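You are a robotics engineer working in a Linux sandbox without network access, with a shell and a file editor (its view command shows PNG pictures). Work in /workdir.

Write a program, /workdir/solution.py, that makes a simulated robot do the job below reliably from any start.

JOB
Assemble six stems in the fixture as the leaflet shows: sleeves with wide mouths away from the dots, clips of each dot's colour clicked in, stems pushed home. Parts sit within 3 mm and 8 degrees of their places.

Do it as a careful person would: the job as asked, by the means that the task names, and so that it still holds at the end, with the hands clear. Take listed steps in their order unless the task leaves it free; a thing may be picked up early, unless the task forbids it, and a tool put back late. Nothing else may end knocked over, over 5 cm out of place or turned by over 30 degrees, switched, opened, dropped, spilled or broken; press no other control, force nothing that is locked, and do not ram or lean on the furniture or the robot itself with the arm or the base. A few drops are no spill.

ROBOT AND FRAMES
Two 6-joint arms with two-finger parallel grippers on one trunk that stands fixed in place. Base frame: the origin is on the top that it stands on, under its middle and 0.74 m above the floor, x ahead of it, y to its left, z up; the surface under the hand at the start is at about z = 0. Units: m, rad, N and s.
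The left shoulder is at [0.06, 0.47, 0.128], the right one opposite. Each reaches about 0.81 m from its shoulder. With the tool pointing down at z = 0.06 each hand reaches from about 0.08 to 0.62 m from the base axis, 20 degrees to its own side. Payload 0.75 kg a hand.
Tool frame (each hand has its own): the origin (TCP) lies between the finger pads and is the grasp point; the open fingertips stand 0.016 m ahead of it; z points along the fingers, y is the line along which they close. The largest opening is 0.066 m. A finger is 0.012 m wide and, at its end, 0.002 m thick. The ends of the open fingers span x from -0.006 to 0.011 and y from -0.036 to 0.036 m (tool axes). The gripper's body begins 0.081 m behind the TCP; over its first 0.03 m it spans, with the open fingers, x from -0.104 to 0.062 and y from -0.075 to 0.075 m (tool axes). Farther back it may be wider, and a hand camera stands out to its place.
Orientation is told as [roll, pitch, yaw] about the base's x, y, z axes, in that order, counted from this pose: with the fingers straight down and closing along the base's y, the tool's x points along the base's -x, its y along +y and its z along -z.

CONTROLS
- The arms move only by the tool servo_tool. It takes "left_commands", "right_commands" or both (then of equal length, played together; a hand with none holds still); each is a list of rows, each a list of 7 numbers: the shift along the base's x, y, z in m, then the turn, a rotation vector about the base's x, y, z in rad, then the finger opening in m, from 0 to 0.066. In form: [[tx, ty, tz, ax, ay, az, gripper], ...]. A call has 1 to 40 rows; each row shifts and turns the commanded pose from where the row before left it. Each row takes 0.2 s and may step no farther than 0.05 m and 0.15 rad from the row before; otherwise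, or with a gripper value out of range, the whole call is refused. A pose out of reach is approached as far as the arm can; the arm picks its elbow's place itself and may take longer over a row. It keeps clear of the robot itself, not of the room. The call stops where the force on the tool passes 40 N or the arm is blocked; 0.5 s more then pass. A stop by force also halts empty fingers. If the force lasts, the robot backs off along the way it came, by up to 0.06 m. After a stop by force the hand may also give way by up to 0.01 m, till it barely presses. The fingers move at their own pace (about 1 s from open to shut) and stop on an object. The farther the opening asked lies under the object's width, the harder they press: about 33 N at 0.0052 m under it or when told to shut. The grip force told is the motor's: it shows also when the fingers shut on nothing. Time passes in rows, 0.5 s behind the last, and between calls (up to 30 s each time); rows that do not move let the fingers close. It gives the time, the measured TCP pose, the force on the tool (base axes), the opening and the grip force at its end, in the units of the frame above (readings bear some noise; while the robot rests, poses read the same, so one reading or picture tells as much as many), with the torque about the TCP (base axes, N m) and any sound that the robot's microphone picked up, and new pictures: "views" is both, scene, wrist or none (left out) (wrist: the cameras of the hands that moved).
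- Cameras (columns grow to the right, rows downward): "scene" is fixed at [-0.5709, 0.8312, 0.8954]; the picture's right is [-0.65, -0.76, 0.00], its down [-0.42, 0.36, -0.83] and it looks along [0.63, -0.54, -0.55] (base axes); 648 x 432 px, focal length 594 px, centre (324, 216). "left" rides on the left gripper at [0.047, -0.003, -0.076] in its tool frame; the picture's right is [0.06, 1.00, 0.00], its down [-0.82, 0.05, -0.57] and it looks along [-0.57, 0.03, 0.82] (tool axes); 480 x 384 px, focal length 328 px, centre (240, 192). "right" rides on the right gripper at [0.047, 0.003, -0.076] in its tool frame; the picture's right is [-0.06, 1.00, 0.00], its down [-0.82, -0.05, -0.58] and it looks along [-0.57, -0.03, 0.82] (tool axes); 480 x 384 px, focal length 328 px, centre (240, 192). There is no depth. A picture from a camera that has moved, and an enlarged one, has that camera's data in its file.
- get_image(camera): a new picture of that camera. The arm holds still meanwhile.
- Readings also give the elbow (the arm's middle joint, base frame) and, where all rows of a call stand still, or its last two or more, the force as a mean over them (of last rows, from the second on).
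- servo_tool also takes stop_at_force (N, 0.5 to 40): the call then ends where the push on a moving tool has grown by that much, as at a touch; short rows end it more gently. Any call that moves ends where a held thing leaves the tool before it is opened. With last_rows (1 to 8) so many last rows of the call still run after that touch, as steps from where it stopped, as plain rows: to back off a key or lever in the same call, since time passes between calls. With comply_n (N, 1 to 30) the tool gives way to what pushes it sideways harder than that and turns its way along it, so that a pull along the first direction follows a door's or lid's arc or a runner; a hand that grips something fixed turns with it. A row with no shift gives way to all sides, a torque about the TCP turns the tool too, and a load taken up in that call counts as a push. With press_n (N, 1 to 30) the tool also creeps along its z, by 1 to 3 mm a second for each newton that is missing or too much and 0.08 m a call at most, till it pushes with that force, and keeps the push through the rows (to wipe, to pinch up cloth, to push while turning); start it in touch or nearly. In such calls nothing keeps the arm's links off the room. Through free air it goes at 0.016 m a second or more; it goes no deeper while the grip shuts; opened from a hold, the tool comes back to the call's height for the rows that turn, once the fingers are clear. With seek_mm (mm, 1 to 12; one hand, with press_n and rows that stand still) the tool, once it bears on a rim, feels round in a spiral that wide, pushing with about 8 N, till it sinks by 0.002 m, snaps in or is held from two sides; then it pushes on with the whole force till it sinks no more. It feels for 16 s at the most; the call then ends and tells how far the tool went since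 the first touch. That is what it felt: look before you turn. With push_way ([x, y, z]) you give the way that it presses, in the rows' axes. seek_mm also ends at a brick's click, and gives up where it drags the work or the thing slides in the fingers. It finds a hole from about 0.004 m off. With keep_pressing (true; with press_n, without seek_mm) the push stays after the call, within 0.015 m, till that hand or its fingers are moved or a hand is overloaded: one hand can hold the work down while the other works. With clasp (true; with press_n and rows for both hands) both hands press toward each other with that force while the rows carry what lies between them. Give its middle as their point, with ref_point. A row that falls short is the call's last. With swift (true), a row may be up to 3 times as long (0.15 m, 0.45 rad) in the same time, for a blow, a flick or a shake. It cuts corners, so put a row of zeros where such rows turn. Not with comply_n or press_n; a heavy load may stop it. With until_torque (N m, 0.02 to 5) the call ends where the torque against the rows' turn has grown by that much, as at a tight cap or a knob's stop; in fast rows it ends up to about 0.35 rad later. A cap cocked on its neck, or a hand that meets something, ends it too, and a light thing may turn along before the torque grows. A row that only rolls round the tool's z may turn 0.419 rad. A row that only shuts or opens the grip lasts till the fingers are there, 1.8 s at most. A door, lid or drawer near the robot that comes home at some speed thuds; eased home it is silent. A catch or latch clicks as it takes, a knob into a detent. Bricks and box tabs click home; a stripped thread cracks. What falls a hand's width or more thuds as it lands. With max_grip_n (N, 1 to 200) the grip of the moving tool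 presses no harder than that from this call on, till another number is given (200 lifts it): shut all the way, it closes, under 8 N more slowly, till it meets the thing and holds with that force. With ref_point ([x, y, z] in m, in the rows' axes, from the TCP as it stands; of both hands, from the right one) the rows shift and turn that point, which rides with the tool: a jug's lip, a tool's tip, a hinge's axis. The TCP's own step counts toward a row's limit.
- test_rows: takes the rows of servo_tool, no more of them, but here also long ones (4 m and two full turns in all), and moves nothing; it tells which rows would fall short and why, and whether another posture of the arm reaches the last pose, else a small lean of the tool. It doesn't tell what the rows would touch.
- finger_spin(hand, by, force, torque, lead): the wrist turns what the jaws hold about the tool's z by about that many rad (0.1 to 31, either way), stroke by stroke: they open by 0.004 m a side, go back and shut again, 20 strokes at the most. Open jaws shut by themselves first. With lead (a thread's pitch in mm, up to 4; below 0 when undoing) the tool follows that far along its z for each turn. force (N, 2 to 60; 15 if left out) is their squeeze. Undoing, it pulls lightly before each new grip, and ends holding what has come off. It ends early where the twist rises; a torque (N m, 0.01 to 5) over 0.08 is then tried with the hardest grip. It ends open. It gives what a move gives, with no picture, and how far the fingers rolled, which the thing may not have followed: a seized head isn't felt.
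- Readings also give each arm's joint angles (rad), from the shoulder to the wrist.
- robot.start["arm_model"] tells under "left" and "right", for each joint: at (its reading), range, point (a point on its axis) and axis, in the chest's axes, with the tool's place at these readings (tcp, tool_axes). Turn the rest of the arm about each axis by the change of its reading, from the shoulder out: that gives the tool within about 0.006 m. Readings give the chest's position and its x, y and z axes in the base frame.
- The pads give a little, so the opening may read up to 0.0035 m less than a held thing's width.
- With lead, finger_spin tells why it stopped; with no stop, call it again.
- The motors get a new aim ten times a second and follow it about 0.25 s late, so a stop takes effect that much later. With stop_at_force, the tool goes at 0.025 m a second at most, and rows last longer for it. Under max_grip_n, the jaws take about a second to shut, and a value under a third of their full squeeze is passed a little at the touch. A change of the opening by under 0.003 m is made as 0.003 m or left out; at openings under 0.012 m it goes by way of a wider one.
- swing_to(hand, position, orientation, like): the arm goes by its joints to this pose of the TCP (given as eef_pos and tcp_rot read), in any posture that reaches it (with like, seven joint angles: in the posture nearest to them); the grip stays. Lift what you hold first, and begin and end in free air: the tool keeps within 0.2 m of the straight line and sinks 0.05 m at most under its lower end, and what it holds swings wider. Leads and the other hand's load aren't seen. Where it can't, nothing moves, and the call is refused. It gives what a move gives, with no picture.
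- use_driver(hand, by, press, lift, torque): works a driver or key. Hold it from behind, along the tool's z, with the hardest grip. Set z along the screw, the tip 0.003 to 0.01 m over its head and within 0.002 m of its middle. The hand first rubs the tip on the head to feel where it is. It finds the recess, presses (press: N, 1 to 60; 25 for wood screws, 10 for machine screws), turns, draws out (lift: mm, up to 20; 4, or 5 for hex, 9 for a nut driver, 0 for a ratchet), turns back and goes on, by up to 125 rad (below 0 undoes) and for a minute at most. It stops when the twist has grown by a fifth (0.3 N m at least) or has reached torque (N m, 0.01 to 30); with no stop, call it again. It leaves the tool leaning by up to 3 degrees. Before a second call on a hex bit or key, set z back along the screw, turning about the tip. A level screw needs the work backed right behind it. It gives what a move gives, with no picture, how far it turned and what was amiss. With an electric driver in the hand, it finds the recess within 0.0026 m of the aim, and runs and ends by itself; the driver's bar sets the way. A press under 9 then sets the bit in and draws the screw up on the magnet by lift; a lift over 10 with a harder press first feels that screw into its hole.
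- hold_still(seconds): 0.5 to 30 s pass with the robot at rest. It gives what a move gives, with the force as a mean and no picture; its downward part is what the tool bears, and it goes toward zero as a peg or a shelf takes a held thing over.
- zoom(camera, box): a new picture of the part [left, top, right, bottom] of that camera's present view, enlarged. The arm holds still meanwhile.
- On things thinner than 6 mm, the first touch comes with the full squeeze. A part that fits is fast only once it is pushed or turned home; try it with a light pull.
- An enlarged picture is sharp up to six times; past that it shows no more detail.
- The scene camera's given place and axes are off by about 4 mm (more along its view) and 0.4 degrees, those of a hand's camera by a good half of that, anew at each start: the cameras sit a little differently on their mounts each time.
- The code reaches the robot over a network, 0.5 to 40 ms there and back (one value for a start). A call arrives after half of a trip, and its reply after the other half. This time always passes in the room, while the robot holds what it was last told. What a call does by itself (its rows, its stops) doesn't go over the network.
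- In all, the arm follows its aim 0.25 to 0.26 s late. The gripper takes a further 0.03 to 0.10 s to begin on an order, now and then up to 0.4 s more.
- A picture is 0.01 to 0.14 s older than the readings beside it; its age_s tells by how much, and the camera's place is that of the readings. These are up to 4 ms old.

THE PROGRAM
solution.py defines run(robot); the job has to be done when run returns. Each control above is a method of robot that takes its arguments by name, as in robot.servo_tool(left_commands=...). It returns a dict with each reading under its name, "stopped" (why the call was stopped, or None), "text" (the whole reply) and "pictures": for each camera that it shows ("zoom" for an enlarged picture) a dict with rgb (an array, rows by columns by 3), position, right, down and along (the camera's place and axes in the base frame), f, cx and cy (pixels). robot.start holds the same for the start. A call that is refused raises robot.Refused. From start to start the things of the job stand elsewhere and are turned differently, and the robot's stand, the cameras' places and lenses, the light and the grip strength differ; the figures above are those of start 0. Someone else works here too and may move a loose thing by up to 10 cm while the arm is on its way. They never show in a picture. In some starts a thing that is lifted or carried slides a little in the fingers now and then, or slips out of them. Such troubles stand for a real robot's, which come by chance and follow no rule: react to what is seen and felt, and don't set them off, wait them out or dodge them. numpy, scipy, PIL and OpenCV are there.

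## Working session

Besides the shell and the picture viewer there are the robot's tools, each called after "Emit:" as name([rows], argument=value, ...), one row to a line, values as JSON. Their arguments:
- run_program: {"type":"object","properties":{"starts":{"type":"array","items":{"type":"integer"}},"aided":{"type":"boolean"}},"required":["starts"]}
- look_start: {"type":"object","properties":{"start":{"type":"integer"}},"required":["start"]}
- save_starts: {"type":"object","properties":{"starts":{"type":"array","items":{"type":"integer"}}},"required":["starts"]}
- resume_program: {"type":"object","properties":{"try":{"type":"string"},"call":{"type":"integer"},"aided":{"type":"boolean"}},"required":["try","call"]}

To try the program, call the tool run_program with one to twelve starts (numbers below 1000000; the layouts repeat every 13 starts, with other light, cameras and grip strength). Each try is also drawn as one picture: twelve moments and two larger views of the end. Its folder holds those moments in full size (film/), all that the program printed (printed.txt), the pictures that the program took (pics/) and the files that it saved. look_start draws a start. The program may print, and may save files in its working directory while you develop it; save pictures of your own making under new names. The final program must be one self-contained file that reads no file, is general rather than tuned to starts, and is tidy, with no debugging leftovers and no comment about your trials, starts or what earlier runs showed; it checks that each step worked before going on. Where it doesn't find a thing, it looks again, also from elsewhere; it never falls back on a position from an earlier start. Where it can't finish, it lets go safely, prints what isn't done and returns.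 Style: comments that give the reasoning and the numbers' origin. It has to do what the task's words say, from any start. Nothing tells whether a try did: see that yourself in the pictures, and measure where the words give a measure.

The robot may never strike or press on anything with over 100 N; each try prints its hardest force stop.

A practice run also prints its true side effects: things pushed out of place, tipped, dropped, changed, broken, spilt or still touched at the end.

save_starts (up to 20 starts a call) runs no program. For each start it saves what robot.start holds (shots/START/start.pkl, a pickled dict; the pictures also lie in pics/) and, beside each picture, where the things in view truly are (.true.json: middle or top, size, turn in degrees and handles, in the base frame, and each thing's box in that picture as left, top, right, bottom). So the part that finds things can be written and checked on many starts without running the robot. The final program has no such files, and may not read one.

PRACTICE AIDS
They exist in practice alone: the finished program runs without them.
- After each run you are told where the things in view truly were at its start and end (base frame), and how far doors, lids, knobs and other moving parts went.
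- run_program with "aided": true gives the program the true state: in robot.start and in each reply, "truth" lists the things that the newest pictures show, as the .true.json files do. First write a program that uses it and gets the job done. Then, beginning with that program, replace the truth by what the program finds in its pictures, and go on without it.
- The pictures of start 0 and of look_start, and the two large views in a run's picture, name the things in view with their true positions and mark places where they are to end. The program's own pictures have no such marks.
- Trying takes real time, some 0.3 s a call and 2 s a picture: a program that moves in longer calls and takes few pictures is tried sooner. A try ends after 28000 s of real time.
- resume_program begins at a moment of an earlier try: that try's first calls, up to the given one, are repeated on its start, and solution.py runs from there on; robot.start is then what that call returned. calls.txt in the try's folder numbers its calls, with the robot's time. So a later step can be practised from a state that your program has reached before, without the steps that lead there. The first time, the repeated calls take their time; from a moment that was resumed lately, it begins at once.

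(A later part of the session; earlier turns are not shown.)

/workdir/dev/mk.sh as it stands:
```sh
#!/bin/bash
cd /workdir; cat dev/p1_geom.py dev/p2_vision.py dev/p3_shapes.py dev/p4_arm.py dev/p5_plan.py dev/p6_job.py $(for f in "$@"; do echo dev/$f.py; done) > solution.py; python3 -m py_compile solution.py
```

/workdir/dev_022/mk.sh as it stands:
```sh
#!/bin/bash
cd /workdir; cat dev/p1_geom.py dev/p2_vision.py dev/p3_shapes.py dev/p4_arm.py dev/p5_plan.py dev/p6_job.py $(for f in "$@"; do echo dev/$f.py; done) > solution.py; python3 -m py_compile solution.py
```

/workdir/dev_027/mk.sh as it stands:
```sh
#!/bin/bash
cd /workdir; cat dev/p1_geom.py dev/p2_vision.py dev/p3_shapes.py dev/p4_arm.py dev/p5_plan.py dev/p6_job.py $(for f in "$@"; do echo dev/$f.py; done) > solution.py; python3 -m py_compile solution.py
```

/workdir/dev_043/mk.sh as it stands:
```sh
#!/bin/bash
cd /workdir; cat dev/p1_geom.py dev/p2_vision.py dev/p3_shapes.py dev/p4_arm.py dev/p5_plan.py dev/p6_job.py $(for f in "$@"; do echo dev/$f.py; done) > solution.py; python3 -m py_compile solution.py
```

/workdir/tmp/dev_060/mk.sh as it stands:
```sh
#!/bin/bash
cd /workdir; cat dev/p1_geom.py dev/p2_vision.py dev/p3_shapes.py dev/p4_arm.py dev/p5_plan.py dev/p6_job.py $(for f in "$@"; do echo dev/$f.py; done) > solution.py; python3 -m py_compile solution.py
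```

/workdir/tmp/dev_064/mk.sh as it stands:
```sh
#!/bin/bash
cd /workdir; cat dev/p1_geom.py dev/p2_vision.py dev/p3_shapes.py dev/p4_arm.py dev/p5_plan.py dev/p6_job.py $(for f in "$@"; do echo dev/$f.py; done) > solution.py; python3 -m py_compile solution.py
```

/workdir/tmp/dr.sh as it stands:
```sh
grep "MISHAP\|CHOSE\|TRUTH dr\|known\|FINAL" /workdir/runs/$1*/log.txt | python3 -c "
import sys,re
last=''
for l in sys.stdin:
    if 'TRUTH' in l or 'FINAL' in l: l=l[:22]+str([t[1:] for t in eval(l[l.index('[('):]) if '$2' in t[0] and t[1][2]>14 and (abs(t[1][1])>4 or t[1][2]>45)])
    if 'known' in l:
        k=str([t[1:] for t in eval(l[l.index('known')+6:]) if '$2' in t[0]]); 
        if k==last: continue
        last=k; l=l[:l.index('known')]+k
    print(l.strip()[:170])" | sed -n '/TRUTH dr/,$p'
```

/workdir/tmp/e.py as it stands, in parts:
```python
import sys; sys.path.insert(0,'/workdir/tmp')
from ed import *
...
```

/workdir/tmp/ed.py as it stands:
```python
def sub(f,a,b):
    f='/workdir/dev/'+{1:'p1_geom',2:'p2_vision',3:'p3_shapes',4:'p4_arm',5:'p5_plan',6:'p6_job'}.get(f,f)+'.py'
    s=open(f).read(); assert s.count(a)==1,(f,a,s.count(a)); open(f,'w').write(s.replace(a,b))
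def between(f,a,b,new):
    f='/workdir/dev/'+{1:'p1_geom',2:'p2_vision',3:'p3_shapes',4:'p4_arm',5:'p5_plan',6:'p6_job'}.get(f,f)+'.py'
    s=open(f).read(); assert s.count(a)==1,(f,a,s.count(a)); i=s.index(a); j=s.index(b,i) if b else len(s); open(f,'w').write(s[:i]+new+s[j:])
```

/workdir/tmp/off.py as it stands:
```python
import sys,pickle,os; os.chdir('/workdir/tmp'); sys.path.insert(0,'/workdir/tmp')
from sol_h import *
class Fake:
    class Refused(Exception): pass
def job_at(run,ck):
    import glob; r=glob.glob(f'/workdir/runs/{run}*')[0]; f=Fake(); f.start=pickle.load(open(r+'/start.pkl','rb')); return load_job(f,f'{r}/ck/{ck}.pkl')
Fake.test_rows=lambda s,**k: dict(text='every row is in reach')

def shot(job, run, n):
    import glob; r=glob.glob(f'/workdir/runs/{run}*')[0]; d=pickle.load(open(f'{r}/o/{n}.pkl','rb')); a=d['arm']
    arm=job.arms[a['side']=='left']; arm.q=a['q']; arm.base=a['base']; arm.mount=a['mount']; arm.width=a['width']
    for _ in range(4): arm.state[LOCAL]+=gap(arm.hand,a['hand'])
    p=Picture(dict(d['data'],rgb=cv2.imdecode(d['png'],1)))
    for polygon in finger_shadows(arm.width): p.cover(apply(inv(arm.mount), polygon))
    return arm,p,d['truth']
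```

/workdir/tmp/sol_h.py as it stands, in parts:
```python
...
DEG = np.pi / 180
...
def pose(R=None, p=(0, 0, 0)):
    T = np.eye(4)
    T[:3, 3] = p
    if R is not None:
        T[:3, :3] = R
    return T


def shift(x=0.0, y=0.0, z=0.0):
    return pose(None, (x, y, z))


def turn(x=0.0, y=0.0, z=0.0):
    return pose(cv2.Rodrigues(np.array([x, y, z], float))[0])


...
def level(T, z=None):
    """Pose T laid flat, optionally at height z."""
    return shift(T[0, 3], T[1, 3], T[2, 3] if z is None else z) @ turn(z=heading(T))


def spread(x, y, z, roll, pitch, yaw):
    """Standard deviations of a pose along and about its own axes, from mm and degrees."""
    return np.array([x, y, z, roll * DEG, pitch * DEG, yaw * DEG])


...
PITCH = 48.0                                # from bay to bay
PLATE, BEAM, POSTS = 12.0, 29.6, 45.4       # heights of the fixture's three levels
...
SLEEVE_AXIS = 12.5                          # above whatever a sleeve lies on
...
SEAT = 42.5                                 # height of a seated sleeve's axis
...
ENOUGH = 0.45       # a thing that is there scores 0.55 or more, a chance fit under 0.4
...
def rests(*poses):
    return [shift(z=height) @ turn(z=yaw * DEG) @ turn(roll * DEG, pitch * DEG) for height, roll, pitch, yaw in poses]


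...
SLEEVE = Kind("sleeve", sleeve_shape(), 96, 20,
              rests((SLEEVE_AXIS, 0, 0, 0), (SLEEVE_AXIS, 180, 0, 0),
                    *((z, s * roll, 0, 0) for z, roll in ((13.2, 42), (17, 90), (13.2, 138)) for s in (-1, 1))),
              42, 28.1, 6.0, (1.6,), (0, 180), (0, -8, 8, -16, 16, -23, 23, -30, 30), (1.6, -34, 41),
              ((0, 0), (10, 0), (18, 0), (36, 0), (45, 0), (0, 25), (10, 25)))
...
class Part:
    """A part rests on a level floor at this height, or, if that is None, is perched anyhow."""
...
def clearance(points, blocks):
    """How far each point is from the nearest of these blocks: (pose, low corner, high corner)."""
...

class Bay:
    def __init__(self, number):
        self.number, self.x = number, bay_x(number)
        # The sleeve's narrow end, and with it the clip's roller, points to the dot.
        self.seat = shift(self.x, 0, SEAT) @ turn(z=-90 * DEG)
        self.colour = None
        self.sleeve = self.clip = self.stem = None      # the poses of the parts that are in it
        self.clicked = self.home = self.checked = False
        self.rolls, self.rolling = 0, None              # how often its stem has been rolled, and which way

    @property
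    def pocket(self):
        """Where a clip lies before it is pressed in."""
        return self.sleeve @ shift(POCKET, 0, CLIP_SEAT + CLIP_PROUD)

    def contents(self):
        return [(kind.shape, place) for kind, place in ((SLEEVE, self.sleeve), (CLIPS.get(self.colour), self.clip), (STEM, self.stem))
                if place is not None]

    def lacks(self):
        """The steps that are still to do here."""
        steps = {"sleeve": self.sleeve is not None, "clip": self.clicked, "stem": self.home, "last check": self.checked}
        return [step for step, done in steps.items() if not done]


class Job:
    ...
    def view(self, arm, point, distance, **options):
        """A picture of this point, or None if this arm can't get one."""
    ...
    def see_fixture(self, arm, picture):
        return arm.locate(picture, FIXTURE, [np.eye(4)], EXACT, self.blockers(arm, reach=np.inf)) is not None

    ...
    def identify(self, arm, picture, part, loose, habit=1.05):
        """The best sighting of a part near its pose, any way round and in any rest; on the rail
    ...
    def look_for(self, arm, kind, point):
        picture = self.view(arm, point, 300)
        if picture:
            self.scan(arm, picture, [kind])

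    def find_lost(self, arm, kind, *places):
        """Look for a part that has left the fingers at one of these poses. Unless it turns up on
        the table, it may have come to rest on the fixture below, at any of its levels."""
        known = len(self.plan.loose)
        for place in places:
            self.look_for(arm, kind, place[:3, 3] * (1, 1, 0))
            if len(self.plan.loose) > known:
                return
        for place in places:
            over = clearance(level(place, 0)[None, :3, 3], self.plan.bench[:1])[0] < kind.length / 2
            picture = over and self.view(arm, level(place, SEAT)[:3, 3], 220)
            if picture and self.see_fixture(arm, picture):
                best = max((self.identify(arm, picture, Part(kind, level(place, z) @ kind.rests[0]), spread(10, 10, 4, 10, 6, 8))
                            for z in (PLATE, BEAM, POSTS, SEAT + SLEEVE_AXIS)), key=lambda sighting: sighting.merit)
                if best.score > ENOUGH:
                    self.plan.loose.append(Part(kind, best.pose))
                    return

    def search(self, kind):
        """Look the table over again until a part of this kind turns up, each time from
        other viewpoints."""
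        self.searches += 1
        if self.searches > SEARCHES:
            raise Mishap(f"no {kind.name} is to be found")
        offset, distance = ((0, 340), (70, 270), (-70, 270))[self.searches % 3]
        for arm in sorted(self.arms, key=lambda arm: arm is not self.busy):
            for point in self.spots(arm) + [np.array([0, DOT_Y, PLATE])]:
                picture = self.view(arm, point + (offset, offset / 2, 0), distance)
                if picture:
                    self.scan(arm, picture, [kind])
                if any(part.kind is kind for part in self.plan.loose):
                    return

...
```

```bash
cd /workdir; cat dev/p5_plan.py
```

```text
# ----------------------------------------------------------------------------- planning

CRUISE = 90.0       # fingertips in transit: 30 mm over the filled fixture, for load and sag
OWN_SIDE = 590.0    # the table's half width; a wall or other furniture stands beyond
FAR_SIDE = 320.0    # the other arm waits beyond this

# The outside of the hand is a cross: the fingers' rail, a bracket ahead and the camera behind.
BODY = np.array([(x, y, z) for x in (-30, 25) for y in (-75, -38, 0, 38, 75) for z in (-90, -115)]
                + [(x, y, z) for x, z in ((-108, -105), (-108, -150), (-70, -105), (58, -97)) for y in (-24, 24)]
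                + [(x, y, z) for x in (-30, 30) for y in (-35, 35) for z in (-180, -235)], float)


class Kind(namedtuple("Kind", "name shape length width rests opening gripped depth spots ends pitches spare_spots slants")):
    """The size is that of a part's patch of colour, `rests` are the poses in which it can lie on
    a floor (upright first), `gripped` is what the fingers read on it. They take it at one of the
    `spots` along it, their lowest corner `depth` under its axis, at one of the `pitches`. Just
    to move it, any of the `spare_spots` and `slants` (roll and skew, either way) will do."""

    def fits(self, width):
        return abs(width - self.gripped) < 2


# The hand's pose is in the part's `frame`. Only a square grasp serves for fitting.
Grasp = namedtuple("Grasp", "cost hand opening square")
NO_GRASP = Grasp(np.inf, None, None, False)


def rests(*poses):
    return [shift(z=height) @ turn(z=yaw * DEG) @ turn(roll * DEG, pitch * DEG) for height, roll, pitch, yaw in poses]


# A sleeve is taken between its lugs. It can also lie on a lug, or on its pocket.
SLEEVE = Kind("sleeve", sleeve_shape(), 96, 20,
              rests((SLEEVE_AXIS, 0, 0, 0), (SLEEVE_AXIS, 180, 0, 0),
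                    *((z, s * roll, 0, 0) for z, roll in ((13.2, 42), (17, 90), (13.2, 138)) for s in (-1, 1))),
              42, 28.1, 6.0, (1.6,), (0, 180), (0, -8, 8, -16, 16, -23, 23, -30, 30), (1.6, -34, 41),
              ((0, 0), (10, 0), (18, 0), (36, 0), (45, 0), (0, 25), (10, 25)))
# A clip is taken as low as the pocket's rails allow. It can lie on any of its sides.
CLIPS = {colour: Kind(colour + " clip", clip_shape(colour), 16, 10,
                      rests((CLIP_MIDDLE, 0, 0, 0), (4, 180, 0, 0), (5.4, 90, 0, 0), (5.4, -90, 0, 0), (8.5, 0, -90, 0), (8.5, 0, 90, 0)),
                      24, 10.3, 2.0, (0,), (0, 180), SLEEVE.pitches, (0,), ((0, 0), (10, 0), (20, 0), (0, 90)))
         for colour in ("red", "green", "blue")}
# A stem is taken behind its middle, leaning back, so that the camera sees the tip ahead.
STEM = Kind("stem", stem_shape(), 210, 7, rests((STEM_AXIS, 0, 0, 0)),
            26, 8.0, 4.0, (-50, -30, -12), (0,), (-12, -18, -9, -6, -24), (-12, -55, 35, 85), ((0, 0), (10, 0), (20, 0)))

# The normals of the flats that the pads line up with: every 45 degrees round a part, and its ends.
FLATS = np.array([(0, np.cos(a), np.sin(a)) for a in np.arange(8) * 45 * DEG] + [(1, 0, 0), (-1, 0, 0)])


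class Part:
    """A part rests on a level floor at this height, or, if that is None, is perched anyhow."""

    def __init__(self, kind, place, floor=None, score=1.0):
        self.kind, self.floor, self.score = kind, floor, score
        self.handled, self.looks = False, 0
        self.put(place)

    def put(self, place):
        self.rest = max(self.kind.rests, key=lambda rest: round(rest[2, :3] @ place[2, :3], 6))
        self.ground = level(place @ inv(self.rest), self.floor)
        self.pose = place if self.floor is None else self.ground @ self.rest
        # Grasps are planned in a level frame at its middle, but follow a long perched part's slant.
        self.frame = pose(self.ground[:3, :3], self.pose[:3, 3])
        if self.floor is None and not self.small and place[2, 2] > np.cos(35 * DEG):
            self.rest, self.frame, self.ground = self.kind.rests[0], place, place @ inv(self.kind.rests[0])

    @property
    def upright(self):
        return self.rest is self.kind.rests[0]

    @property
    def shape(self):
        return ROD if self.kind is STEM and self.floor is None else self.kind.shape

    @property
    def small(self):
        return self.kind.length < 30

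    @property
    def block(self):
        half = np.array([self.kind.length / 2 + 3, 0.7 * self.kind.width, 0.65 * self.kind.width])
        return self.pose, -half, half


def fingers(opening):
    """Points on the outside of the fingers, in the hand's frame."""
    outline = ((-5, 1.8, 0), (5, 1.8, 0), (-9, 4, -12), (7, 7, -12), (10, 13, -25), (14, 21, -44), (-23, 5, -50))
    return np.array([(x, s * (opening / 2 + y), z) for x, y, z in outline for s in (-1, 1)])


def clearance(points, blocks):
    """How far each point is from the nearest of these blocks: (pose, low corner, high corner)."""
    gaps = [np.full(len(points), np.inf)]
    for place, low, high in blocks:
        p = apply(inv(place), points)
        gaps.append(np.maximum(low - p, p - high).max(1))
    return np.min(gaps, 0)


def raised(hand, z):
    """The hand drawn back along its fingers up to this height."""
    return hand @ shift(z=max(z - hand[2, 3], 0) / hand[2, 2])


def grasp_pose(spot, end, pitch, depth, roll=0):
    """The hand in the part's frame. The fingertips are 10 mm wide, so a corner dips with
    pitch; they are set so that the slanting pads stay centred on the spot."""
    slant = np.sin(pitch * DEG)
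    return (shift(spot) @ turn(x=roll * DEG) @ turn(z=end * DEG)
            @ hand_pose(-(2 + 1.5 * depth) * slant, 0, 5 * abs(slant) - depth, 0, pitch * DEG))


def pinched(held):
    """Where a part ends up in the hand's frame once the pads have closed on it."""
    flat = FLATS[np.argmax(FLATS @ held[1, :3])]
    axis = np.cross(flat, held[1, :3])
    spot = shift(inv(held)[0, 3])
    held = held @ spot @ turn(*axis * np.arcsin(norm(axis)) / (norm(axis) + 1e-9))
    return shift(y=-held[1, 3]) @ held @ inv(spot)


def landing(kind, held):
    """The most upright rest in which a part held like this can be laid down with level
    jaws (off slanting ones it rolls), and with the hand's body off the table."""
    def merit(rest):
        hand = rest @ inv(held)
        return rest[2, 2] - 10 * max(abs(hand[2, 1]) - 0.3, 0) - max(10 - apply(hand, BODY)[:, 2].min(), 0) / 5
    return max(kind.rests, key=merit)


def makeshifts(kind):
    """Grasps that will do to move a part: anywhere along it, slanting, or shallow."""
    grasps = []
    slants = {(a * roll, b * skew) for roll, skew in kind.slants for a, b in product((-1, 1), repeat=2)}
    for spot, end, pitch, (roll, skew), loss in product(kind.spare_spots, (0, 180), (0, -15, 15, -30, 28, -45),
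                                                        sorted(slants), (0, 0.1, 0.2, 0.3, 0.37)):
        # Slanting pads lever a clip about more readily than a long part.
        cost = abs(spot) / 25 + abs(pitch) / 12 + abs(roll) / (3 if kind.length < 30 else 6) + abs(skew) / 8 + 20 * loss
        # Rolled, the lower finger is in the way of going deep, the more so the wider they open.
        grasps.append(Grasp(cost, grasp_pose(spot, end + skew, pitch, kind.depth - loss * kind.width, roll),
                            (kind.gripped + 8 if roll else kind.opening) + min(abs(skew) / 3, 9), False))
    return grasps


def lug_grasps(part):
    """Far behind an arm's swing a sleeve is reached only with the hand nearly level, and then no
    finger gets under it. But the pair of lugs on its near side can be pinched lengthwise."""
    lugs = apply(inv(part.frame) @ part.pose, [(19.25, side * 14.5, 0) for side in (-1, 1)])
    return [Grasp(2 - pitch / 8 + abs(skew) / 3, hand_pose(x, y, z - 2, (skew - np.sign(y) * 90) * DEG, pitch * DEG), 24, False)
            for (x, y, z), pitch, skew in product(lugs, (-42, -48, -54, -58), (0, -12, 12))
            if part.kind is SLEEVE and abs(y) > 9 and z > -1]


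def rightings(part):
    """Grasps after which a tumbled part can be laid down more upright than it is."""
    if part.small:
        # The hand's body lets it pitch from -52 to 38 degrees: just a quarter turn. The
        # clip's closed sides are a better hold than its ends.
        hands = [turn(z=end * DEG) @ hand_pose(pitch=pitch * DEG) @ shift(z=-1.2) for end in range(0, 360, 90) for pitch in (-52, 38)]
        grasps = [Grasp(2 * abs(hand[:3, 1] @ part.rest[:3, 0]), hand, 28, False) for hand in hands]
    else:
        # From 33 degrees the pads turn a sleeve on to its next flat.
        grasps = [Grasp(abs(pitch) / 12, grasp_pose(1.6, end, pitch, 2, roll), 36, False)
                  for end in (0, 180) for pitch in (0, -15, 15) for roll in (-33, 33)]
    return [grasp for grasp in grasps
            if landing(part.kind, pinched(inv(part.frame @ grasp.hand) @ part.pose))[2, 2] > part.rest[2, 2] + 0.1]


class Planner:
    """Chooses grasps, viewpoints and routes that the arms can reach without touching anything."""

    def __init__(self, arms):
        self.arms = arms
        # Upright cylinders in the base frame (centre, radius, top): the mast, which leans back,
        # and the arms' feet, with the margin that the controls keep round them, and turrets.
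        self.columns = [((x, 0), radius, top) for x, radius, top in ((-10, 50, 65), (-10, 34, 135), (-25, 30, 250), (-70, 50, 2000))]
        self.columns += [(arm.pivots[0, :2], radius, top) for arm in arms for radius, top in ((116, 76), (55, 170))]
        self.room = []                      # blocks: the leaflet and the wall
        self.bench, self.rack = [], []      # the fixture and the clips' rack, where the fingers work
        self.loose = []                     # parts seen lying about

    def distances(self, arm, points, bench=True):
        """How far each of these points in the world is from the nearest fixed thing."""
        p, outwards = apply(inv(arm.base), points), points[:, 1] * np.sign(arm.pivots[0, 1])
        gaps = [OWN_SIDE - outwards, FAR_SIDE + outwards, clearance(points, self.room + (self.bench + self.rack if bench else []))]
        gaps += [np.maximum(np.hypot(*(p[:, :2] - centre).T) - radius, p[:, 2] - top) for centre, radius, top in self.columns]
        return np.min(gaps, 0)

    def neighbours(self, part):
        return self.bench + self.rack + [other.block for other in self.loose if other is not part]

    def strain(self, arm, hand, q, load=(), working=False):
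        """A cost for one pose: 0 if easy, growing near obstacles and the ends of the joints'
        ranges, infinite if unsafe. `load` holds points of a carried part in the hand's frame."""
        if q is None or not SWING[0] < q[0] < SWING[1] or not 0.5 < q[2] < 2.8 or abs(q[5]) > 2.93 or arm.cramped(q):
            return np.inf
        body, tips = apply(hand, BODY), apply(hand, np.vstack([fingers(44), *load]))
        room = min(self.distances(arm, body).min(), body[:, 2].min() - 4,
                   clearance(body, [part.block for part in self.loose]).min(),
                   self.distances(arm, tips, not working).min(),
                   (self.distances(arm, arm.forearm(q)) - GIRTH).min())
        if room < 6:
            return np.inf
        return (max(0, 25 - room) / 5 + 60 * max(0, q[0] - SWING[1] + 0.06) + 35 * max(0, 1.0 - q[2]) ** 2
                + 5 * max(0, abs(q[5]) - 2.6))

    def cost(self, arm, hands, working=True):
        """The worst strain among these poses. What has failed before had better be done otherwise."""
        worst = 0.0
        for hand in hands:
            failures = sum(near(hand, bad, spread(40, 40, 100, 5, 5, 15)) for bad in arm.bad_poses)
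            worst = max(worst, self.strain(arm, hand, arm.joints_for(hand), working=working) + 3 * failures)
            if worst == np.inf:
                break
        return worst

    def easiest(self, arm, hands):
        """The first of these poses that is easy, else the least hard."""
        return min(hands, key=lambda hand: max(self.cost(arm, [hand]), 3))

    def above(self, arm, hand):
        """Where the approach to this pose begins. That is at cruising height, but lower
        where the arm would be at full stretch or would lean back against the wall."""
        heights = [z for z in (55, 72, CRUISE) if z > hand[2, 3] + 28] or [max(hand[2, 3], CRUISE)]
        costs = [self.cost(arm, [raised(hand, z)], False) + (CRUISE - z) / 12 for z in heights]
        return raised(hand, heights[np.argmin(costs)])

    def way_out(self, arm):
        """Above the hand; an arm at full stretch has to draw in a little to get there."""
        over = self.above(arm, arm.hand)
        inward = (apply(arm.base, arm.pivots[0]) - over[:3, 3]) * (1, 1, 0)
        return over if arm.joints_for(over) is not None else shift(*inward / 20) @ over

    def approach(self, arm, hand):
        """The cost of coming down to this pose."""
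        if self.cost(arm, [hand]) == np.inf:
            return np.inf
        over = self.above(arm, hand)
        return self.cost(arm, [hand, over]) + (CRUISE - over[2, 3]) / 12

    def holds(self, kind, places):
        """For each arm, the square grasps with which it can hold a part at all these places and
        see its front end (25 of the 30 degrees in view), each with what it costs more than its best."""
        holds = {}
        for arm in self.arms:
            grasps = []
            for spot, end, pitch in product(kind.spots, kind.ends, kind.pitches):
                hand = grasp_pose(spot, end, pitch, kind.depth)
                tip = apply(inv(hand @ arm.mount), (kind.length / 2 * np.cos(end * DEG), 0, 0))
                if tip[1] < tip[2] * np.tan(25 * DEG):
                    cost = (abs(pitch - kind.pitches[0]) + abs(spot - kind.spots[0])) / 8
                    grasps.append(Grasp(cost + self.cost(arm, [place @ hand for place in places]), hand, kind.opening, True))
            least = min(grasp.cost for grasp in grasps)
            holds[arm] = [grasp._replace(cost=grasp.cost - least) for grasp in grasps if grasp.cost < np.inf]
        return holds

    def grasp(self, part, grasps, limit=np.inf):
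        """The best of these grasps (listed by arm) for a part as it lies, and its arm."""
        best, chosen = NO_GRASP, None
        for grasp, arm in sorted(((grasp, arm) for arm in grasps for grasp in grasps[arm]), key=lambda pair: pair[0].cost):
            if grasp.cost >= min(best.cost, limit):
                break
            hand = part.frame @ grasp.hand
            # The fingers come down wide open, so that the camera sees past them, until 30 mm short.
            tips = apply(hand, np.vstack([fingers(opening) - (0, 0, back) for opening, back in ((grasp.opening, 0), (grasp.opening, 12), (66, 30))]))
            if part.floor is None or (tips[:, 2].min() > part.floor - 1 and clearance(tips, self.neighbours(part)).min() > 1.8):
                cost = grasp.cost + self.approach(arm, hand)
                if cost < min(best.cost, limit):
                    best, chosen = grasp._replace(cost=cost), arm
        return best, chosen

    def useful_grasp(self, part, holds, limit):
        """One of the holds for an upright part, else a grasp that rights it."""
        if part.upright and part.shape is not ROD:
            return self.grasp(part, holds, limit)
        return self.grasp(part, dict.fromkeys(self.arms, rightings(part) if part.floor is not None else []), limit + 3)

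    def handy_spot(self, arm, holds):
        """The arm's load as it would lie in the nearest free place where it can be put down and
        (unless `holds` is None) taken up again with ease. None if there is none."""
        kind = arm.load.kind
        rest = landing(kind, arm.held)
        here = level(arm.hand @ arm.held @ inv(rest), 0)
        outline = list(product(np.linspace(-0.55, 0.55, 12) * kind.length, (-kind.width, 0, kind.width), [0]))
        moves = product(range(-420, 421, 35), range(-420, 421, 35), range(-150, 181, 30))
        for x, y, yaw in sorted(moves, key=lambda move: np.hypot(move[0], move[1]) + abs(move[2])):
            part = Part(kind, shift(x, y) @ here @ turn(z=yaw * DEG) @ rest, 0)
            points, hand = apply(part.frame, outline), part.pose @ inv(arm.held)
            if (min(self.distances(arm, points).min(), clearance(points, self.neighbours(part)).min()) > 20
                    and clearance(apply(hand, fingers(kind.opening)), self.neighbours(part)).min() > 5
                    and apply(inv(arm.base), points)[:, 0].min() > 0 and self.approach(arm, hand) < 6
                    and (holds is None or self.useful_grasp(part, holds, 3)[1])):
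                return part
        return None

    def viewpoint(self, arm, point, distance, yaws=range(0, 360, 30)):
        """A hand pose from which the camera looks at this point, as steeply as may be, or None."""
        best = (np.inf, None)
        for pitch in (15, 0, -15):
            for yaw in yaws:
                hand = hand_pose(0, 0, 0, yaw * DEG, pitch * DEG)
                hand = shift(*(point - apply(hand @ arm.mount, (0, 0, distance)))) @ hand
                q = arm.joints_for(hand)
                cost = self.strain(arm, hand, q)
                if cost < np.inf:
                    best = min(best, (cost + (15 - pitch) / 10 + norm(q - arm.q) / 2, hand), key=lambda item: item[0])
        return best[1]

    def route(self, arm, goal):
        """Hand poses that lead to a goal in free air: up if need be, then straight across if
        that is free, else by way of one pose in the open in front of the arm's base."""
        load = []
        if arm.load:
            kind = arm.load.kind
            ends = product(np.linspace(-0.53, 0.53, 7) * kind.length, (-0.7 * kind.width, 0.7 * kind.width), [-0.6 * kind.width])
            load = [apply(arm.held, list(ends))]
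        start = arm.hand
        if start[2, 3] < 50 or self.strain(arm, start, arm.q, load) == np.inf:
            start = self.way_out(arm)

        def berth(hand):
            return clearance(apply(hand, np.vstack([BODY, fingers(66), *load])), self.room).min()

        def free(a, b, margin, leeway=0):
            return all(q is not None and (self.strain(arm, hand, q, load) < np.inf and berth(hand) > margin
                                          or norm(gap(hand, goal)[:3]) < 1 or norm(gap(hand, a)[:3]) < leeway)
                       for hand, q in arm.along(a, b))

        inward = -np.sign(arm.pivots[0, 1])
        vias = [arm.base @ shift(*arm.pivots[0, :2]) @ turn(z=inward * swing * DEG) @ hand_pose(radius, 0, z, yaw * DEG)
                for swing, radius, z, yaw in product((15, 35, 55, 70), (260, 340, 420), (CRUISE, 180), range(-150, 151, 50))]
        vias.sort(key=lambda via: sum(norm(d[:3]) + 60 * norm(d[3:]) for d in (gap(start, via), gap(via, goal))))
        # The leaflet slides at a touch and a stem may droop, so it gets a wide berth where it can.
        # Out of a tight spot the first 100 mm can't be free, but they lead towards the open.
        for margin, leeway in ((min(35, berth(start), berth(goal)) - 5, 0), (0, 0), (0, 100)):
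            if free(start, goal, margin):
                return [start, goal]
            for via in vias:
                if (self.strain(arm, via, arm.joints_for(via), load) < np.inf
                        and free(start, via, margin, leeway) and free(via, goal, margin)):
                    return [start, via, goal]
        raise Mishap(f"the {arm.side} arm finds no free way")
```

```bash
cd /workdir; python3 - <<'E'
import sys; sys.path.insert(0,'/workdir/tmp')
from ed import *
between(6,'    def find_lost(self, arm, kind, *places):','    def search(self, kind):','''    def find_lost(self, arm, kind, *places):
        """Look for a part that has left the fingers at one of these poses. Unless it turns up on
        the table, it may have come to rest on the fixture below."""
        known, sightings = len(self.plan.loose), []
        for place in places:
            self.look_for(arm, kind, place[:3, 3] * (1, 1, 0))
            if len(self.plan.loose) > known:
                return
        for place in places:
            over = clearance(level(place, 0)[None, :3, 3], self.plan.bench[:1])[0] < kind.length / 2
            picture = over and self.view(arm, level(place, SEAT)[:3, 3], 220)
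            if picture and self.see_fixture(arm, picture):
                sightings += [self.identify(arm, picture, Part(kind, guess), spread(10, 10, 4, 10, 6, 8)) for guess in perches(kind, place)]
        sightings = [sighting for sighting in sightings if sighting.score > ENOUGH]
        if sightings:
            self.plan.loose.append(Part(kind, max(sightings, key=lambda sighting: sighting.merit).pose))

''')
sub(6,'''class Bay:
''','''def perches(kind, place):
    """How a part may lie on the fixture below this pose: at any of its levels. A sleeve may
    also lean from the posts down to the table, or roll into the groove between two others."""
    guesses = [level(place, z) @ kind.rests[0] for z in (PLATE, BEAM, POSTS, SEAT + SLEEVE_AXIS)]
    if kind is SLEEVE:
        guesses += [level(place, 20) @ shift(30 * end) @ kind.rests[0] @ turn(y=22 * end * DEG) for end in (-1, 1)]
        guesses.append(shift(round(place[0, 3] / PITCH) * PITCH, place[1, 3], SEAT + 14.5) @ turn(z=90 * DEG))
    return guesses


class Bay:
''')
E
grep -n "def bay_x" -A3 dev/p3_shapes.py; grep -n "^ENOUGH\|^PITCH" dev/*.py; dev/mk.sh hooks; cp solution.py tmp/sol_h.py; sed -n 1162,1330p runs/071_start241/log.txt | grep -v "match sleeve" | cut -c1-200 | head -30
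```

```text
16:def bay_x(bay):
17-    return PITCH * (bay - 2.5)
18-
19-
dev/p3_shapes.py:6:PITCH = 48.0                                # from bay to bay
dev/p4_arm.py:25:ENOUGH = 0.45       # a thing that is there scores 0.55 or more, a chance fit under 0.4
[433 885s]  known [('green clip', [-123, -394], -96, 0, 0.65), ('green clip', [-120, -354], -96, 0, 0.67), ('blue clip', [-115, -317], -96, 0, 0.64), ('sleeve', [-316, -240], -105, 0, 0.46), ('blue cl
[434 887s]   r 8 [  9.9 -75.1  19.5] g66  -> [245.3 -52.5 201.9] F [6.5, 12.0, 2.2] w65.6 
[434 887s]   go (-75.8,-60.6,185.0|-0.0,15.0,30.0) off [2.5 1.1 1. ]
[435 887s]  known [('green clip', [-123, -394], -96, 0, 0.65), ('green clip', [-120, -354], -96, 0, 0.67), ('blue clip', [-115, -317], -96, 0, 0.64), ('sleeve', [-316, -240], -105, 0, 0.46), ('blue cl
[436 890s]   r 6 [ 39.7  24.6 -51.8] g66  -> [285.8 -32.2 148.5] F [5.4, 9.8, 1.2] w65.6 
[436 890s]   go (-27.2,-34.5,134.0|0.0,0.0,30.0) off [-1.5 -2.1 -1.8]
[437 890s]    match fix pic437 score 0.68 n 691 d [-0.1  0.1 -0.1 -0.   0.1  0.1] wh 0.71 m 315 0.31s
[437 890s]   located (0.0,0.0,0.0|0.0,0.0,0.0) score 0.68 hand (-28.7,-36.7,132.3|-0.4,0.2,30.4)
[437 890s] CHECKPOINT sleeve4 437
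[437 890s] STEP sleeve 4 real 589s
[437 890s]  CHOSE ('sleeve', '(49.4,-26.2,30.6|49.9,-26.3,111.6)', 'right', 0.2, '(1.6,0.0,-6.0|0.0,0.0,180.0)', 'SHUNT')
[438 924s]   r 18 [ 81.5   7.4 -49.2] g66  -> [360.4 -25.2 105.9] F [-7.2, -10.6, -2.7] w65.6 
[438 924s]   go (48.8,-24.7,90.0|0.0,0.0,-68.4) off [-2.4 -0.1 -0.1]
[439 924s]   located NONE score 0.23 hand (46.4,-24.8,89.9|-0.6,-2.6,-68.4)
[440 940s]   r 13 [-130.4   11.6   75.5] g66  -> [234.9 -11.5 174.3] F [4.2, 9.1, 0.8] w65.6 
[440 940s]   go (-79.6,-16.3,157.0|0.0,0.0,0.0) off [-0.8  1.9  0.9]
[441 940s]  known [('green clip', [-123, -394], -96, 0, 0.65), ('green clip', [-120, -354], -96, 0, 0.67), ('blue clip', [-115, -317], -96, 0, 0.64), ('sleeve', [-316, -240], -105, 0, 0.46), ('blue cl
[442 942s]   r 5 [ 51.6  -5.  -35.8] g66  -> [284.1 -17.4 149.6] F [-2.3, -5.1, -0.6] w65.6 
[442 942s]   go (-33.8,-19.6,134.0|0.0,0.0,0.0) off [ 2.6 -0.5 -0.7]
[443 942s]    match fix pic443 score 0.65 n 639 d [-0.   0.1  0.2 -0.1  0.   0.1] wh 0.70 m 268 0.39s
[443 942s]   located (0.0,0.0,0.0|0.0,0.0,0.0) score 0.65 hand (-31.3,-20.2,133.1|-0.1,0.1,-0.1)
```

```bash
cd /workdir/tmp; cat > t1.py <<'E'
from off import *
job=job_at('071_start241','sleeve4')
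for n in (437,443):
    arm,p,truth=shot(job,'071_start241',n)
    arm.load=None
    for place in (shift(50,0,92)@turn(z=-60*DEG), shift(2,-27,92)@turn(z=-60*DEG)):
        for g in perches(SLEEVE,place):
            s=job.identify(arm,p,Part(SLEEVE,g),spread(10,10,4,10,6,8))
            print(n, np.round(g[:3,3]), round(s.score,2), round(s.merit), np.round(s.pose[:3,3]), np.round(s.pose[:3,0],2), np.round(s.pose[2,2],2))
E
python3 t1.py 2>&1 | grep -v match
```

```text
437 [50.  0. 24.] 0.3 17 [53.  6. 31.] [-0.57  0.82 -0.  ] 0.74
437 [50.  0. 42.] 0.28 23 [77.  3. 48.] [-0.54  0.84 -0.01] -0.78
437 [50.  0. 58.] 0.37 36 [27. -4. 55.] [-0.28  0.95  0.18] 0.64
437 [50.  0. 68.] 0.32 31 [21. -5. 64.] [ 0.31 -0.93 -0.2 ] 0.97
437 [35. 26. 32.] 0.31 20 [46. 47. 33.] [ 0.71 -0.57  0.41] 0.9
437 [ 65. -26.  32.] 0.46 29 [ 44. -24.  34.] [ 0.37 -0.75 -0.54] 0.84
437 [48.  0. 57.] 0.43 49 [32. -5. 53.] [-0.01 -1.    0.05] 1.0
437 [  2. -27.  24.] 0.37 23 [ 30. -42.  35.] [ 0.13 -0.99  0.08] -0.7
437 [  2. -27.  42.] 0.39 38 [ 25. -40.  46.] [-0.18  0.98  0.04] 0.98
437 [  2. -27.  58.] 0.36 43 [  6. -40.  57.] [ 0.21 -0.97 -0.09] 1.0
437 [  2. -27.  68.] 0.38 48 [  5. -41.  61.] [ 0.14 -0.99  0.07] 0.99
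437 [-13.  -1.  32.] 0.25 16 [  7. -16.  45.] [ 0.66 -0.58  0.47] 0.01
437 [ 17. -53.  32.] 0.4 31 [ 34. -42.  42.] [-0.14  0.96  0.25] -0.81
437 [  0. -27.  57.] 0.61 119 [ -0. -41.  58.] [-0.   -1.    0.01] 0.87
443 [50.  0. 24.] 0.42 18 [54. 10. 23.] [-0.35  0.94  0.03] 0.63
443 [50.  0. 42.] 0.41 31 [ 39. -19.  43.] [ 0.15 -0.98 -0.14] 0.78
443 [50.  0. 58.] 0.32 29 [ 75. -21.  64.] [ 0.31 -0.92 -0.25] 0.97
443 [50.  0. 68.] 0.33 30 [ 68. -23.  70.] [ 0.3  -0.92 -0.24] 0.97
443 [35. 26. 32.] 0.27 20 [57. 31. 45.] [ 0.6  -0.69  0.4 ] 0.11
443 [ 65. -26.  32.] 0.43 32 [ 40. -14.  40.] [ 0.27 -0.89 -0.37] 0.92
443 [48.  0. 57.] 0.41 42 [32. -2. 52.] [-0.11 -0.98  0.15] 0.98
443 [  2. -27.  24.] 0.36 20 [  6. -16.  23.] [ 0.29 -0.96 -0.05] -0.29
443 [  2. -27.  42.] 0.29 23 [ 24. -36.  47.] [ 0.46 -0.89  0.04] 0.99
443 [  2. -27.  58.] 0.36 37 [  4. -40.  59.] [ 0.2  -0.98 -0.09] 0.75
443 [  2. -27.  68.] 0.32 32 [  1. -41.  65.] [-0.27  0.95  0.14] 0.98
443 [-13.  -1.  32.] 0.33 19 [ -8. -16.  38.] [ 0.1  -0.92  0.38] -0.28
443 [ 17. -53.  32.] 0.37 28 [ 34. -38.  42.] [-0.22  0.93  0.31] 0.74
443 [  0. -27.  57.] 0.63 107 [ -0. -41.  57.] [-0. -1. -0.] 0.86
```

```bash
cd /workdir; dev/mk.sh hooks x27
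```

```text
(no output)
```

Emit:
resume_program(try="064_start241", call=209, aided=true)

```text
start 241: the program ran to its end; ended at 1193 s after 355 calls; force stops 0; side effects: none; picture: runs/072_start241/film.png
truly, at the start (base frame, m): large grey sleeve middle [0.34, -0.191, 0.013], turned -87.0 degrees; thick orange stem middle [0.214, 0.333, 0.006], turned -96.0 degrees; large grey sleeve middle [0.303, -0.414, 0.013], turned 54.0 degrees; thick orange stem middle [0.147, 0.191, 0.006], turned -98.0 degrees; large grey sleeve middle [0.426, -0.428, 0.013], turned 1.0 degrees; thick orange stem middle [0.292, 0.357, 0.006], turned -86.0 degrees; large grey sleeve middle [-0.004, -0.236, 0.013], turned 74.0 degrees; thick orange stem middle [0.34, 0.399, 0.006], turned -94.0 degrees; large grey sleeve middle [0.432, -0.166, 0.013], turned -64.0 degrees; thick orange stem middle [0.385, 0.297, 0.006], turned -89.0 degrees; large grey sleeve middle [0.473, -0.281, 0.013], turned -168.0 degrees; thick orange stem middle [0.489, 0.413, 0.006], turned -91.0 degrees; clip board middle [0.2, -0.3, 0.008], turned -96.0 degrees; cordless inspection lamp middle [0.051, 0.739, 0.238], turned -145.0 degrees; cordless inspection lamp switch middle [0.054, 0.654, 0.032], slid to -0.0 (shut 0.0, open 0.002)
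truly, at the end (base frame, m): large grey sleeve middle [0.435, 0.001, 0.043], turned -90.0 degrees; thick orange stem middle [0.214, 0.333, 0.006], turned -96.0 degrees; large grey sleeve middle [0.29, 0.002, 0.043], turned -90.0 degrees; thick orange stem middle [0.195, -0.031, 0.04], turned -90.0 degrees; large grey sleeve middle [0.243, 0.002, 0.043], turned -90.0 degrees; thick orange stem middle [0.292, 0.357, 0.006], turned -86.0 degrees; large grey sleeve middle [0.366, -0.116, 0.022], turned -74.0 degrees; thick orange stem middle [0.34, 0.399, 0.006], turned -94.0 degrees; large grey sleeve middle [0.194, 0.001, 0.043], turned -90.0 degrees; thick orange stem middle [0.385, 0.297, 0.006], turned -89.0 degrees; large grey sleeve middle [0.339, 0.002, 0.043], turned -90.0 degrees; thick orange stem middle [0.489, 0.413, 0.006], turned -91.0 degrees; clip board middle [0.2, -0.3, 0.008], turned -96.0 degrees; cordless inspection lamp middle [0.051, 0.739, 0.238], turned -145.0 degrees
truly, parts that move: cordless inspection lamp switch slides from 0 (shut) to 2 (open) mm: -0 at the start, -0 to -0 on the way, -0 at the end
```

```bash
cd /workdir; bash tmp/dr.sh 072_start241 sle | cut -c1-200 | tail -32; cat runs/072_start241/printed.txt | tail
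```

```text
[225 399s] TRUTH dropp[([336, -89, 34], -95.0, 55)]
[229 402s]  [([159, -280], -167, 0, 0.51), ([24, -189], -86, 0, 0.56), ([-316, -240], -105, 0, 0.46)]
[235 439s]  CHOSE ('sleeve', '(21.7,-90.9,30.5|84.2,21.6,-93.1)', 'right', 0.1, '(1.6,0.0,-6.0|0.0,0.0,180.0)', 'SHUNT')
[258 504s]  CHOSE ('sleeve', '(92.2,-188.7,17.0|90.0,0.0,-95.6)', 'right', 0.1, '(1.6,1.1,-1.7|-33.0,0.0,180.0)', 'SHUNT')
[261 508s]  CHOSE ('sleeve', '(91.7,-187.2,13.2|42.0,0.0,-95.7)', 'right', 0.1, '(1.6,0.0,-6.0|0.0,0.0,0.0)', 'SHUNT')
[279 540s]  CHOSE ('sleeve', '(129.2,-186.4,13.2|42.0,0.0,-95.5)', 'right', 0.9, '(1.6,1.1,-1.7|-33.0,0.0,180.0)', 'SHUNT')
[299 570s]  CHOSE ('sleeve', '(116.2,-180.7,12.5|0.0,0.0,-96.4)', 'right', 0.0, '(1.6,0.0,-6.0|0.0,0.0,180.0)', 'square')
[324 601s]  CHOSE ('sleeve', '(158.9,-279.7,12.5|0.0,0.0,-167.5)', 'right', 0.0, '(0.1,0.0,-5.3|0.0,-8.0,180.0)', 'square')
[340 625s] TRUTH dropp[([375, 15, 43], -109.0, 37)]
[344 628s]  [([24, -189], -86, 0, 0.56), ([-316, -240], -105, 0, 0.46)]
[350 665s]  CHOSE ('sleeve', '(60.1,12.2,43.4|34.1,12.7,-110.3)', 'right', 1.3, '(-1.2,0.0,-4.7|0.0,-15.0,180.0)', 'SHUNT')
[373 735s]  CHOSE ('sleeve', '(125.9,-204.5,13.2|42.0,0.0,-79.5)', 'right', 0.9, '(1.6,1.1,-1.7|-33.0,0.0,180.0)', 'SHUNT')
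[376 739s]  CHOSE ('sleeve', '(132.9,-202.9,12.5|0.0,0.0,-80.3)', 'right', 1.3, '(0.1,0.0,-5.3|0.0,-8.0,180.0)', 'square')
[399 770s]  CHOSE ('sleeve', '(24.2,-189.2,12.5|0.0,0.0,-86.0)', 'right', 0.0, '(-1.4,0.0,-4.6|0.0,16.0,0.0)', 'square')
[415 797s] TRUTH dropp[([315, -39, 57], -90.0, 33)]
[419 801s]  [([-316, -240], -105, 0, 0.46)]
[425 837s]  CHOSE ('sleeve', '(0.5,-40.7,57.0|-116.5,-1.5,-89.4)', 'right', 0.1, '(1.6,0.0,-6.0|0.0,0.0,180.0)', 'SHUNT')
[444 908s]  CHOSE ('sleeve', '(1.3,-181.2,13.2|-138.0,0.0,-89.7)', 'right', 0.0, '(1.6,-1.1,-1.7|-33.0,0.0,0.0)', 'SHUNT')
[447 915s]  CHOSE ('sleeve', '(3.9,-182.9,13.2|-42.0,0.0,-89.4)', 'right', 0.0, '(1.6,-1.1,-1.7|-33.0,0.0,0.0)', 'SHUNT')
[465 942s]  CHOSE ('sleeve', '(48.7,-180.6,12.5|0.0,0.0,-89.7)', 'right', 0.0, '(-1.4,0.0,-4.6|0.0,16.0,0.0)', 'square')
[489 973s]  CHOSE ('sleeve', '(-316.3,-240.0,12.5|0.0,0.0,-105.0)', 'right', 11.9, '(-34.0,-1.2,-1.6|36.0,0.0,180.0)', 'SHUNT')
[491 982s]  CHOSE ('sleeve', '(-317.5,-237.7,12.5|0.0,0.0,72.4)', 'right', 7.5, '(19.3,-14.5,-2.0|0.0,-42.0,90.0)', 'SHUNT')
[509 1012s]  CHOSE ('sleeve', '(-180.7,-220.8,12.5|0.0,0.0,74.2)', 'right', 2.1, '(-2.7,0.0,-4.0|0.0,23.0,0.0)', 'square')
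[526 1043s] TRUTH drop[([366, -116, 22], -74.0, 58)]
[530 1049s]  []
[536 1092s]  CHOSE ('sleeve', '(70.3,-9.1,56.4|8.5,2.4,-92.3)', 'right', 0.0, '(-2.7,0.0,-4.0|0.0,-23.0,180.0)', 'square')
[538 1125s]  CHOSE ('sleeve', '(70.7,-9.6,52.1|-2.3,-1.7,-91.9)', 'right', 0.0, '(-2.7,0.0,-4.0|0.0,-23.0,180.0)', 'square')
[564 1193s] FINAL [('g[([366, -116, 22], -74.0, 58)]
```

```bash
cd /workdir; sed -n 1,135p dev/p2_vision.py
```

```text
# ----------------------------------------------------------------------------- pictures

FAINT = 0.03        # a slope of 3 % per pixel is half believed to be an edge: thrice the grain

# Colours as log(red / green), log(blue / green). They lie at least 0.28 apart, and a
# camera's cast shifts them by less than 0.1.
PALETTE = {"grey": (0, -0.03), "table": (-0.2, -0.22), "wood": (0.24, -0.36), "orange": (0.6, -0.66),
           "red": (0.75, -0.1), "green": (-0.52, -0.44), "blue": (-0.33, 0.42)}


class Picture:
    """A hand camera's picture. Points given to it are in the camera's own frame."""

    def __init__(self, data):
        self.rgb = np.asarray(data["rgb"])
        self.f = data["f"]
        self.centre = np.array([data["cx"], data["cy"]]) - 0.5
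        self.size = np.array(self.rgb.shape[1::-1])
        # In logarithms a contrast does not depend on how bright the light is; the offset
        # keeps the grain of dark parts from counting as contrast.
        self.log = cv2.GaussianBlur(np.log(self.rgb.astype(np.float32) + 20), (0, 0), 0.7)
        self.free = np.ones(self.rgb.shape[:2], np.uint8)
        self._maps = self._colours = None

    def project(self, points):
        return points[..., :2] / np.maximum(points[..., 2:], 1) * self.f + self.centre

    def cover(self, polygon):
        """Leave out what lies behind this polygon, and 3 px of blur round it."""
        corners = np.round(self.project(polygon)).astype(np.int32)
        cv2.fillPoly(self.free, [corners], 0)
        cv2.polylines(self.free, [corners], True, 0, 6)

    def shows(self, pixels):
        i = np.clip(np.round(pixels).astype(int), 0, self.size - 1)
        return (i > 2).all(-1) & (i < self.size - 3).all(-1) & (self.free[i[..., 1], i[..., 0]] > 0)

    def colours(self):
        """For each pixel, the index of the nearest colour of the palette."""
        if self._colours is None:
            log = np.log(cv2.GaussianBlur(self.rgb.astype(np.float32), (0, 0), 1.0) + 10)
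            tint = log[..., [0, 2]] - log[..., 1:2]
            self._colours = ((tint[:, :, None] - np.float32(list(PALETTE.values()))) ** 2).sum(3).argmin(2)
        return self._colours

    def share(self, colour, points):
        """What share of these points shows this colour; 0 if hardly any is in view."""
        pixels = self.project(points)
        u, v = np.round(pixels[self.shows(pixels)]).astype(int).T
        return float(np.mean(self.colours()[v, u] == list(PALETTE).index(colour))) if len(u) > len(points) / 4 else 0.0

    def overlap(self, colour, pixels):
        """Intersection over union of these pixels' hull and this colour's patch round it."""
        hull = cv2.convexHull(np.float32(pixels))[:, 0]
        middle = (hull.min(0) + hull.max(0)) / 2
        inner, outer = (cv2.fillPoly(np.zeros_like(self.free), [np.int32(np.round(middle + scale * (hull - middle)))], 1) & self.free
                        for scale in (1, 2))
        patch = outer & (self.colours() == list(PALETTE).index(colour))
        return (inner & patch).sum() / ((inner | patch).sum() + 1)

    def patches(self, camera, colour, length, width, height):
        """Poses in the world, best first, where a level rectangle of this size has this
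        colour and its surroundings have not. Which end is which is left open."""
        like = self.colours() == list(PALETTE).index(colour)
        layers = np.dstack([like * self.free, self.free]).astype(np.float32)
        distance = (height - camera[2, 3]) / camera[2, 2]
        cell = max(distance / 200, min(width / 6, 5))
        count = int(2.2 * distance / cell)
        lens = np.array([[self.f, 0, self.centre[0]], [0, self.f, self.centre[1]], [0, 0, 1]])
        margin = min(0.45 * width + 2, 10)
        boxes = [(int((length + m) / cell) | 1, int((width + m) / cell) | 1) for m in (0, 2 * margin, 4 * margin)]
        found = []
        for yaw in np.linspace(0, np.pi, int(np.clip(2.5 * length / width, 16, 72)), endpoint=False):
            plane = shift(*apply(camera, (0, 0, distance))) @ turn(z=yaw) @ shift(-count * cell / 2, -count * cell / 2)
            warp = lens @ (inv(camera) @ plane)[:3, [0, 1, 3]] * [cell, cell, 1]
            flat = cv2.warpPerspective(layers, warp, (count, count), flags=cv2.WARP_INVERSE_MAP | cv2.INTER_LINEAR)
            inner, middle, outer = (cv2.boxFilter(flat, -1, box, normalize=False, borderType=cv2.BORDER_CONSTANT)
                                    for box in boxes)
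            ring, in_view = outer - middle, inner[..., 1] / np.prod(boxes[0])
            score = (inner[..., 0] / (inner[..., 1] + 1e-3) - ring[..., 0] / (ring[..., 1] + 1e-3)) * np.sqrt(np.abs(in_view))
            score = cv2.GaussianBlur(score * (in_view > 0.5), (0, 0), 0.6)
            for v, u in np.argwhere((score > 0.45) & (score >= cv2.dilate(score, np.ones(boxes[0][::-1])))):
                found.append((score[v, u], plane @ shift(u * cell, v * cell)))
        kept = []
        for _, T in sorted(found, key=lambda item: -item[0]):
            if not any((np.abs(apply(inv(other), T[:3, 3])[:2]) < (0.6 * length, width + 4)).all() for other in kept):
                kept.append(T)
        return kept

    def edge_maps(self):
        """For eight directions, how surely each pixel lies on an edge with that normal."""
        if self._maps is None:
            gx, gy = cv2.Sobel(self.log, -1, 1, 0) / 8, cv2.Sobel(self.log, -1, 0, 1) / 8
            xx, xy, yy = (gx * gx).mean(2), (gx * gy).mean(2), (gy * gy).mean(2)
            self._maps = []
            for a in np.arange(8) * np.pi / 4:
                swing = (xx - yy) / 2 * np.float32(np.cos(a)) + xy * np.float32(np.sin(a))
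                across, along = (np.sqrt(np.maximum((xx + yy) / 2 + s * swing, 0)) for s in (1, -1))
                excess = np.maximum(across - along, 0) ** 2
                self._maps.append(excess / (excess + np.float32(FAINT ** 2)) * self.free)
        return self._maps

    def nearest_edges(self, pixels, normals, sigma):
        """How far along each normal the likeliest edge lies, and how likely it is."""
        reach = np.ceil(2.5 * sigma) + 1
        steps = np.arange(-reach - 1, reach + 1.01, 0.5)
        line = pixels[:, None] + normals[:, None] * steps[:, None]
        beside = normals[:, None, ::-1] * [-1, 1]
        profile = sum(cv2.remap(self.log, (line + s * beside).astype(np.float32), None, cv2.INTER_LINEAR,
                                borderMode=cv2.BORDER_REPLICATE) for s in (-1.5, 0, 1.5)) / 3
        slope = np.sqrt((((profile[:, 4:] - profile[:, :-4]) / 2) ** 2).mean(2))
        before, here, after = slope[:, :-2], slope[:, 1:-1], slope[:, 2:]
        offsets = steps[3:-3] + 0.25 * (before - after) / np.minimum(before - 2 * here + after, -1e-9)
        peaks = (here >= before) & (here > after) & (here > FAINT / 3) & self.shows(line[:, 3:-3])
        likely = peaks * here ** 2 / (here ** 2 + FAINT ** 2) * np.exp(-0.5 * (offsets / sigma).clip(-9, 9) ** 2)
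        best = np.arange(len(pixels)), likely.argmax(1)
        return np.where(likely[best] > 0, offsets[best], 0), likely[best]


class Match:
    """Fits a shape's edges to a picture, starting from a guess of its pose in the camera.

    The guess comes with a covariance along the shape's own axes. Blockers are other things
    (shape, pose in the camera) that may hide parts of it. Afterwards `pose` is the result,
    `information` what the picture alone tells about it, `score` the share of the edges in
    view that are there, `seen` their number and `whole` their share of all that face the camera."""

    def __init__(self, picture, shape, guess, covariance, blockers=()):
        self.picture, self.shape, self.blockers = picture, shape, blockers
        self.guess, self.covariance = guess, covariance
        self.pose, self.information = guess, np.zeros((6, 6))
        self.score, self.seen, self.whole, self.merit = 0.0, 0, 0.0, -np.inf
        for start, sigma in self._starts():
            self._refine(start, sigma)
```

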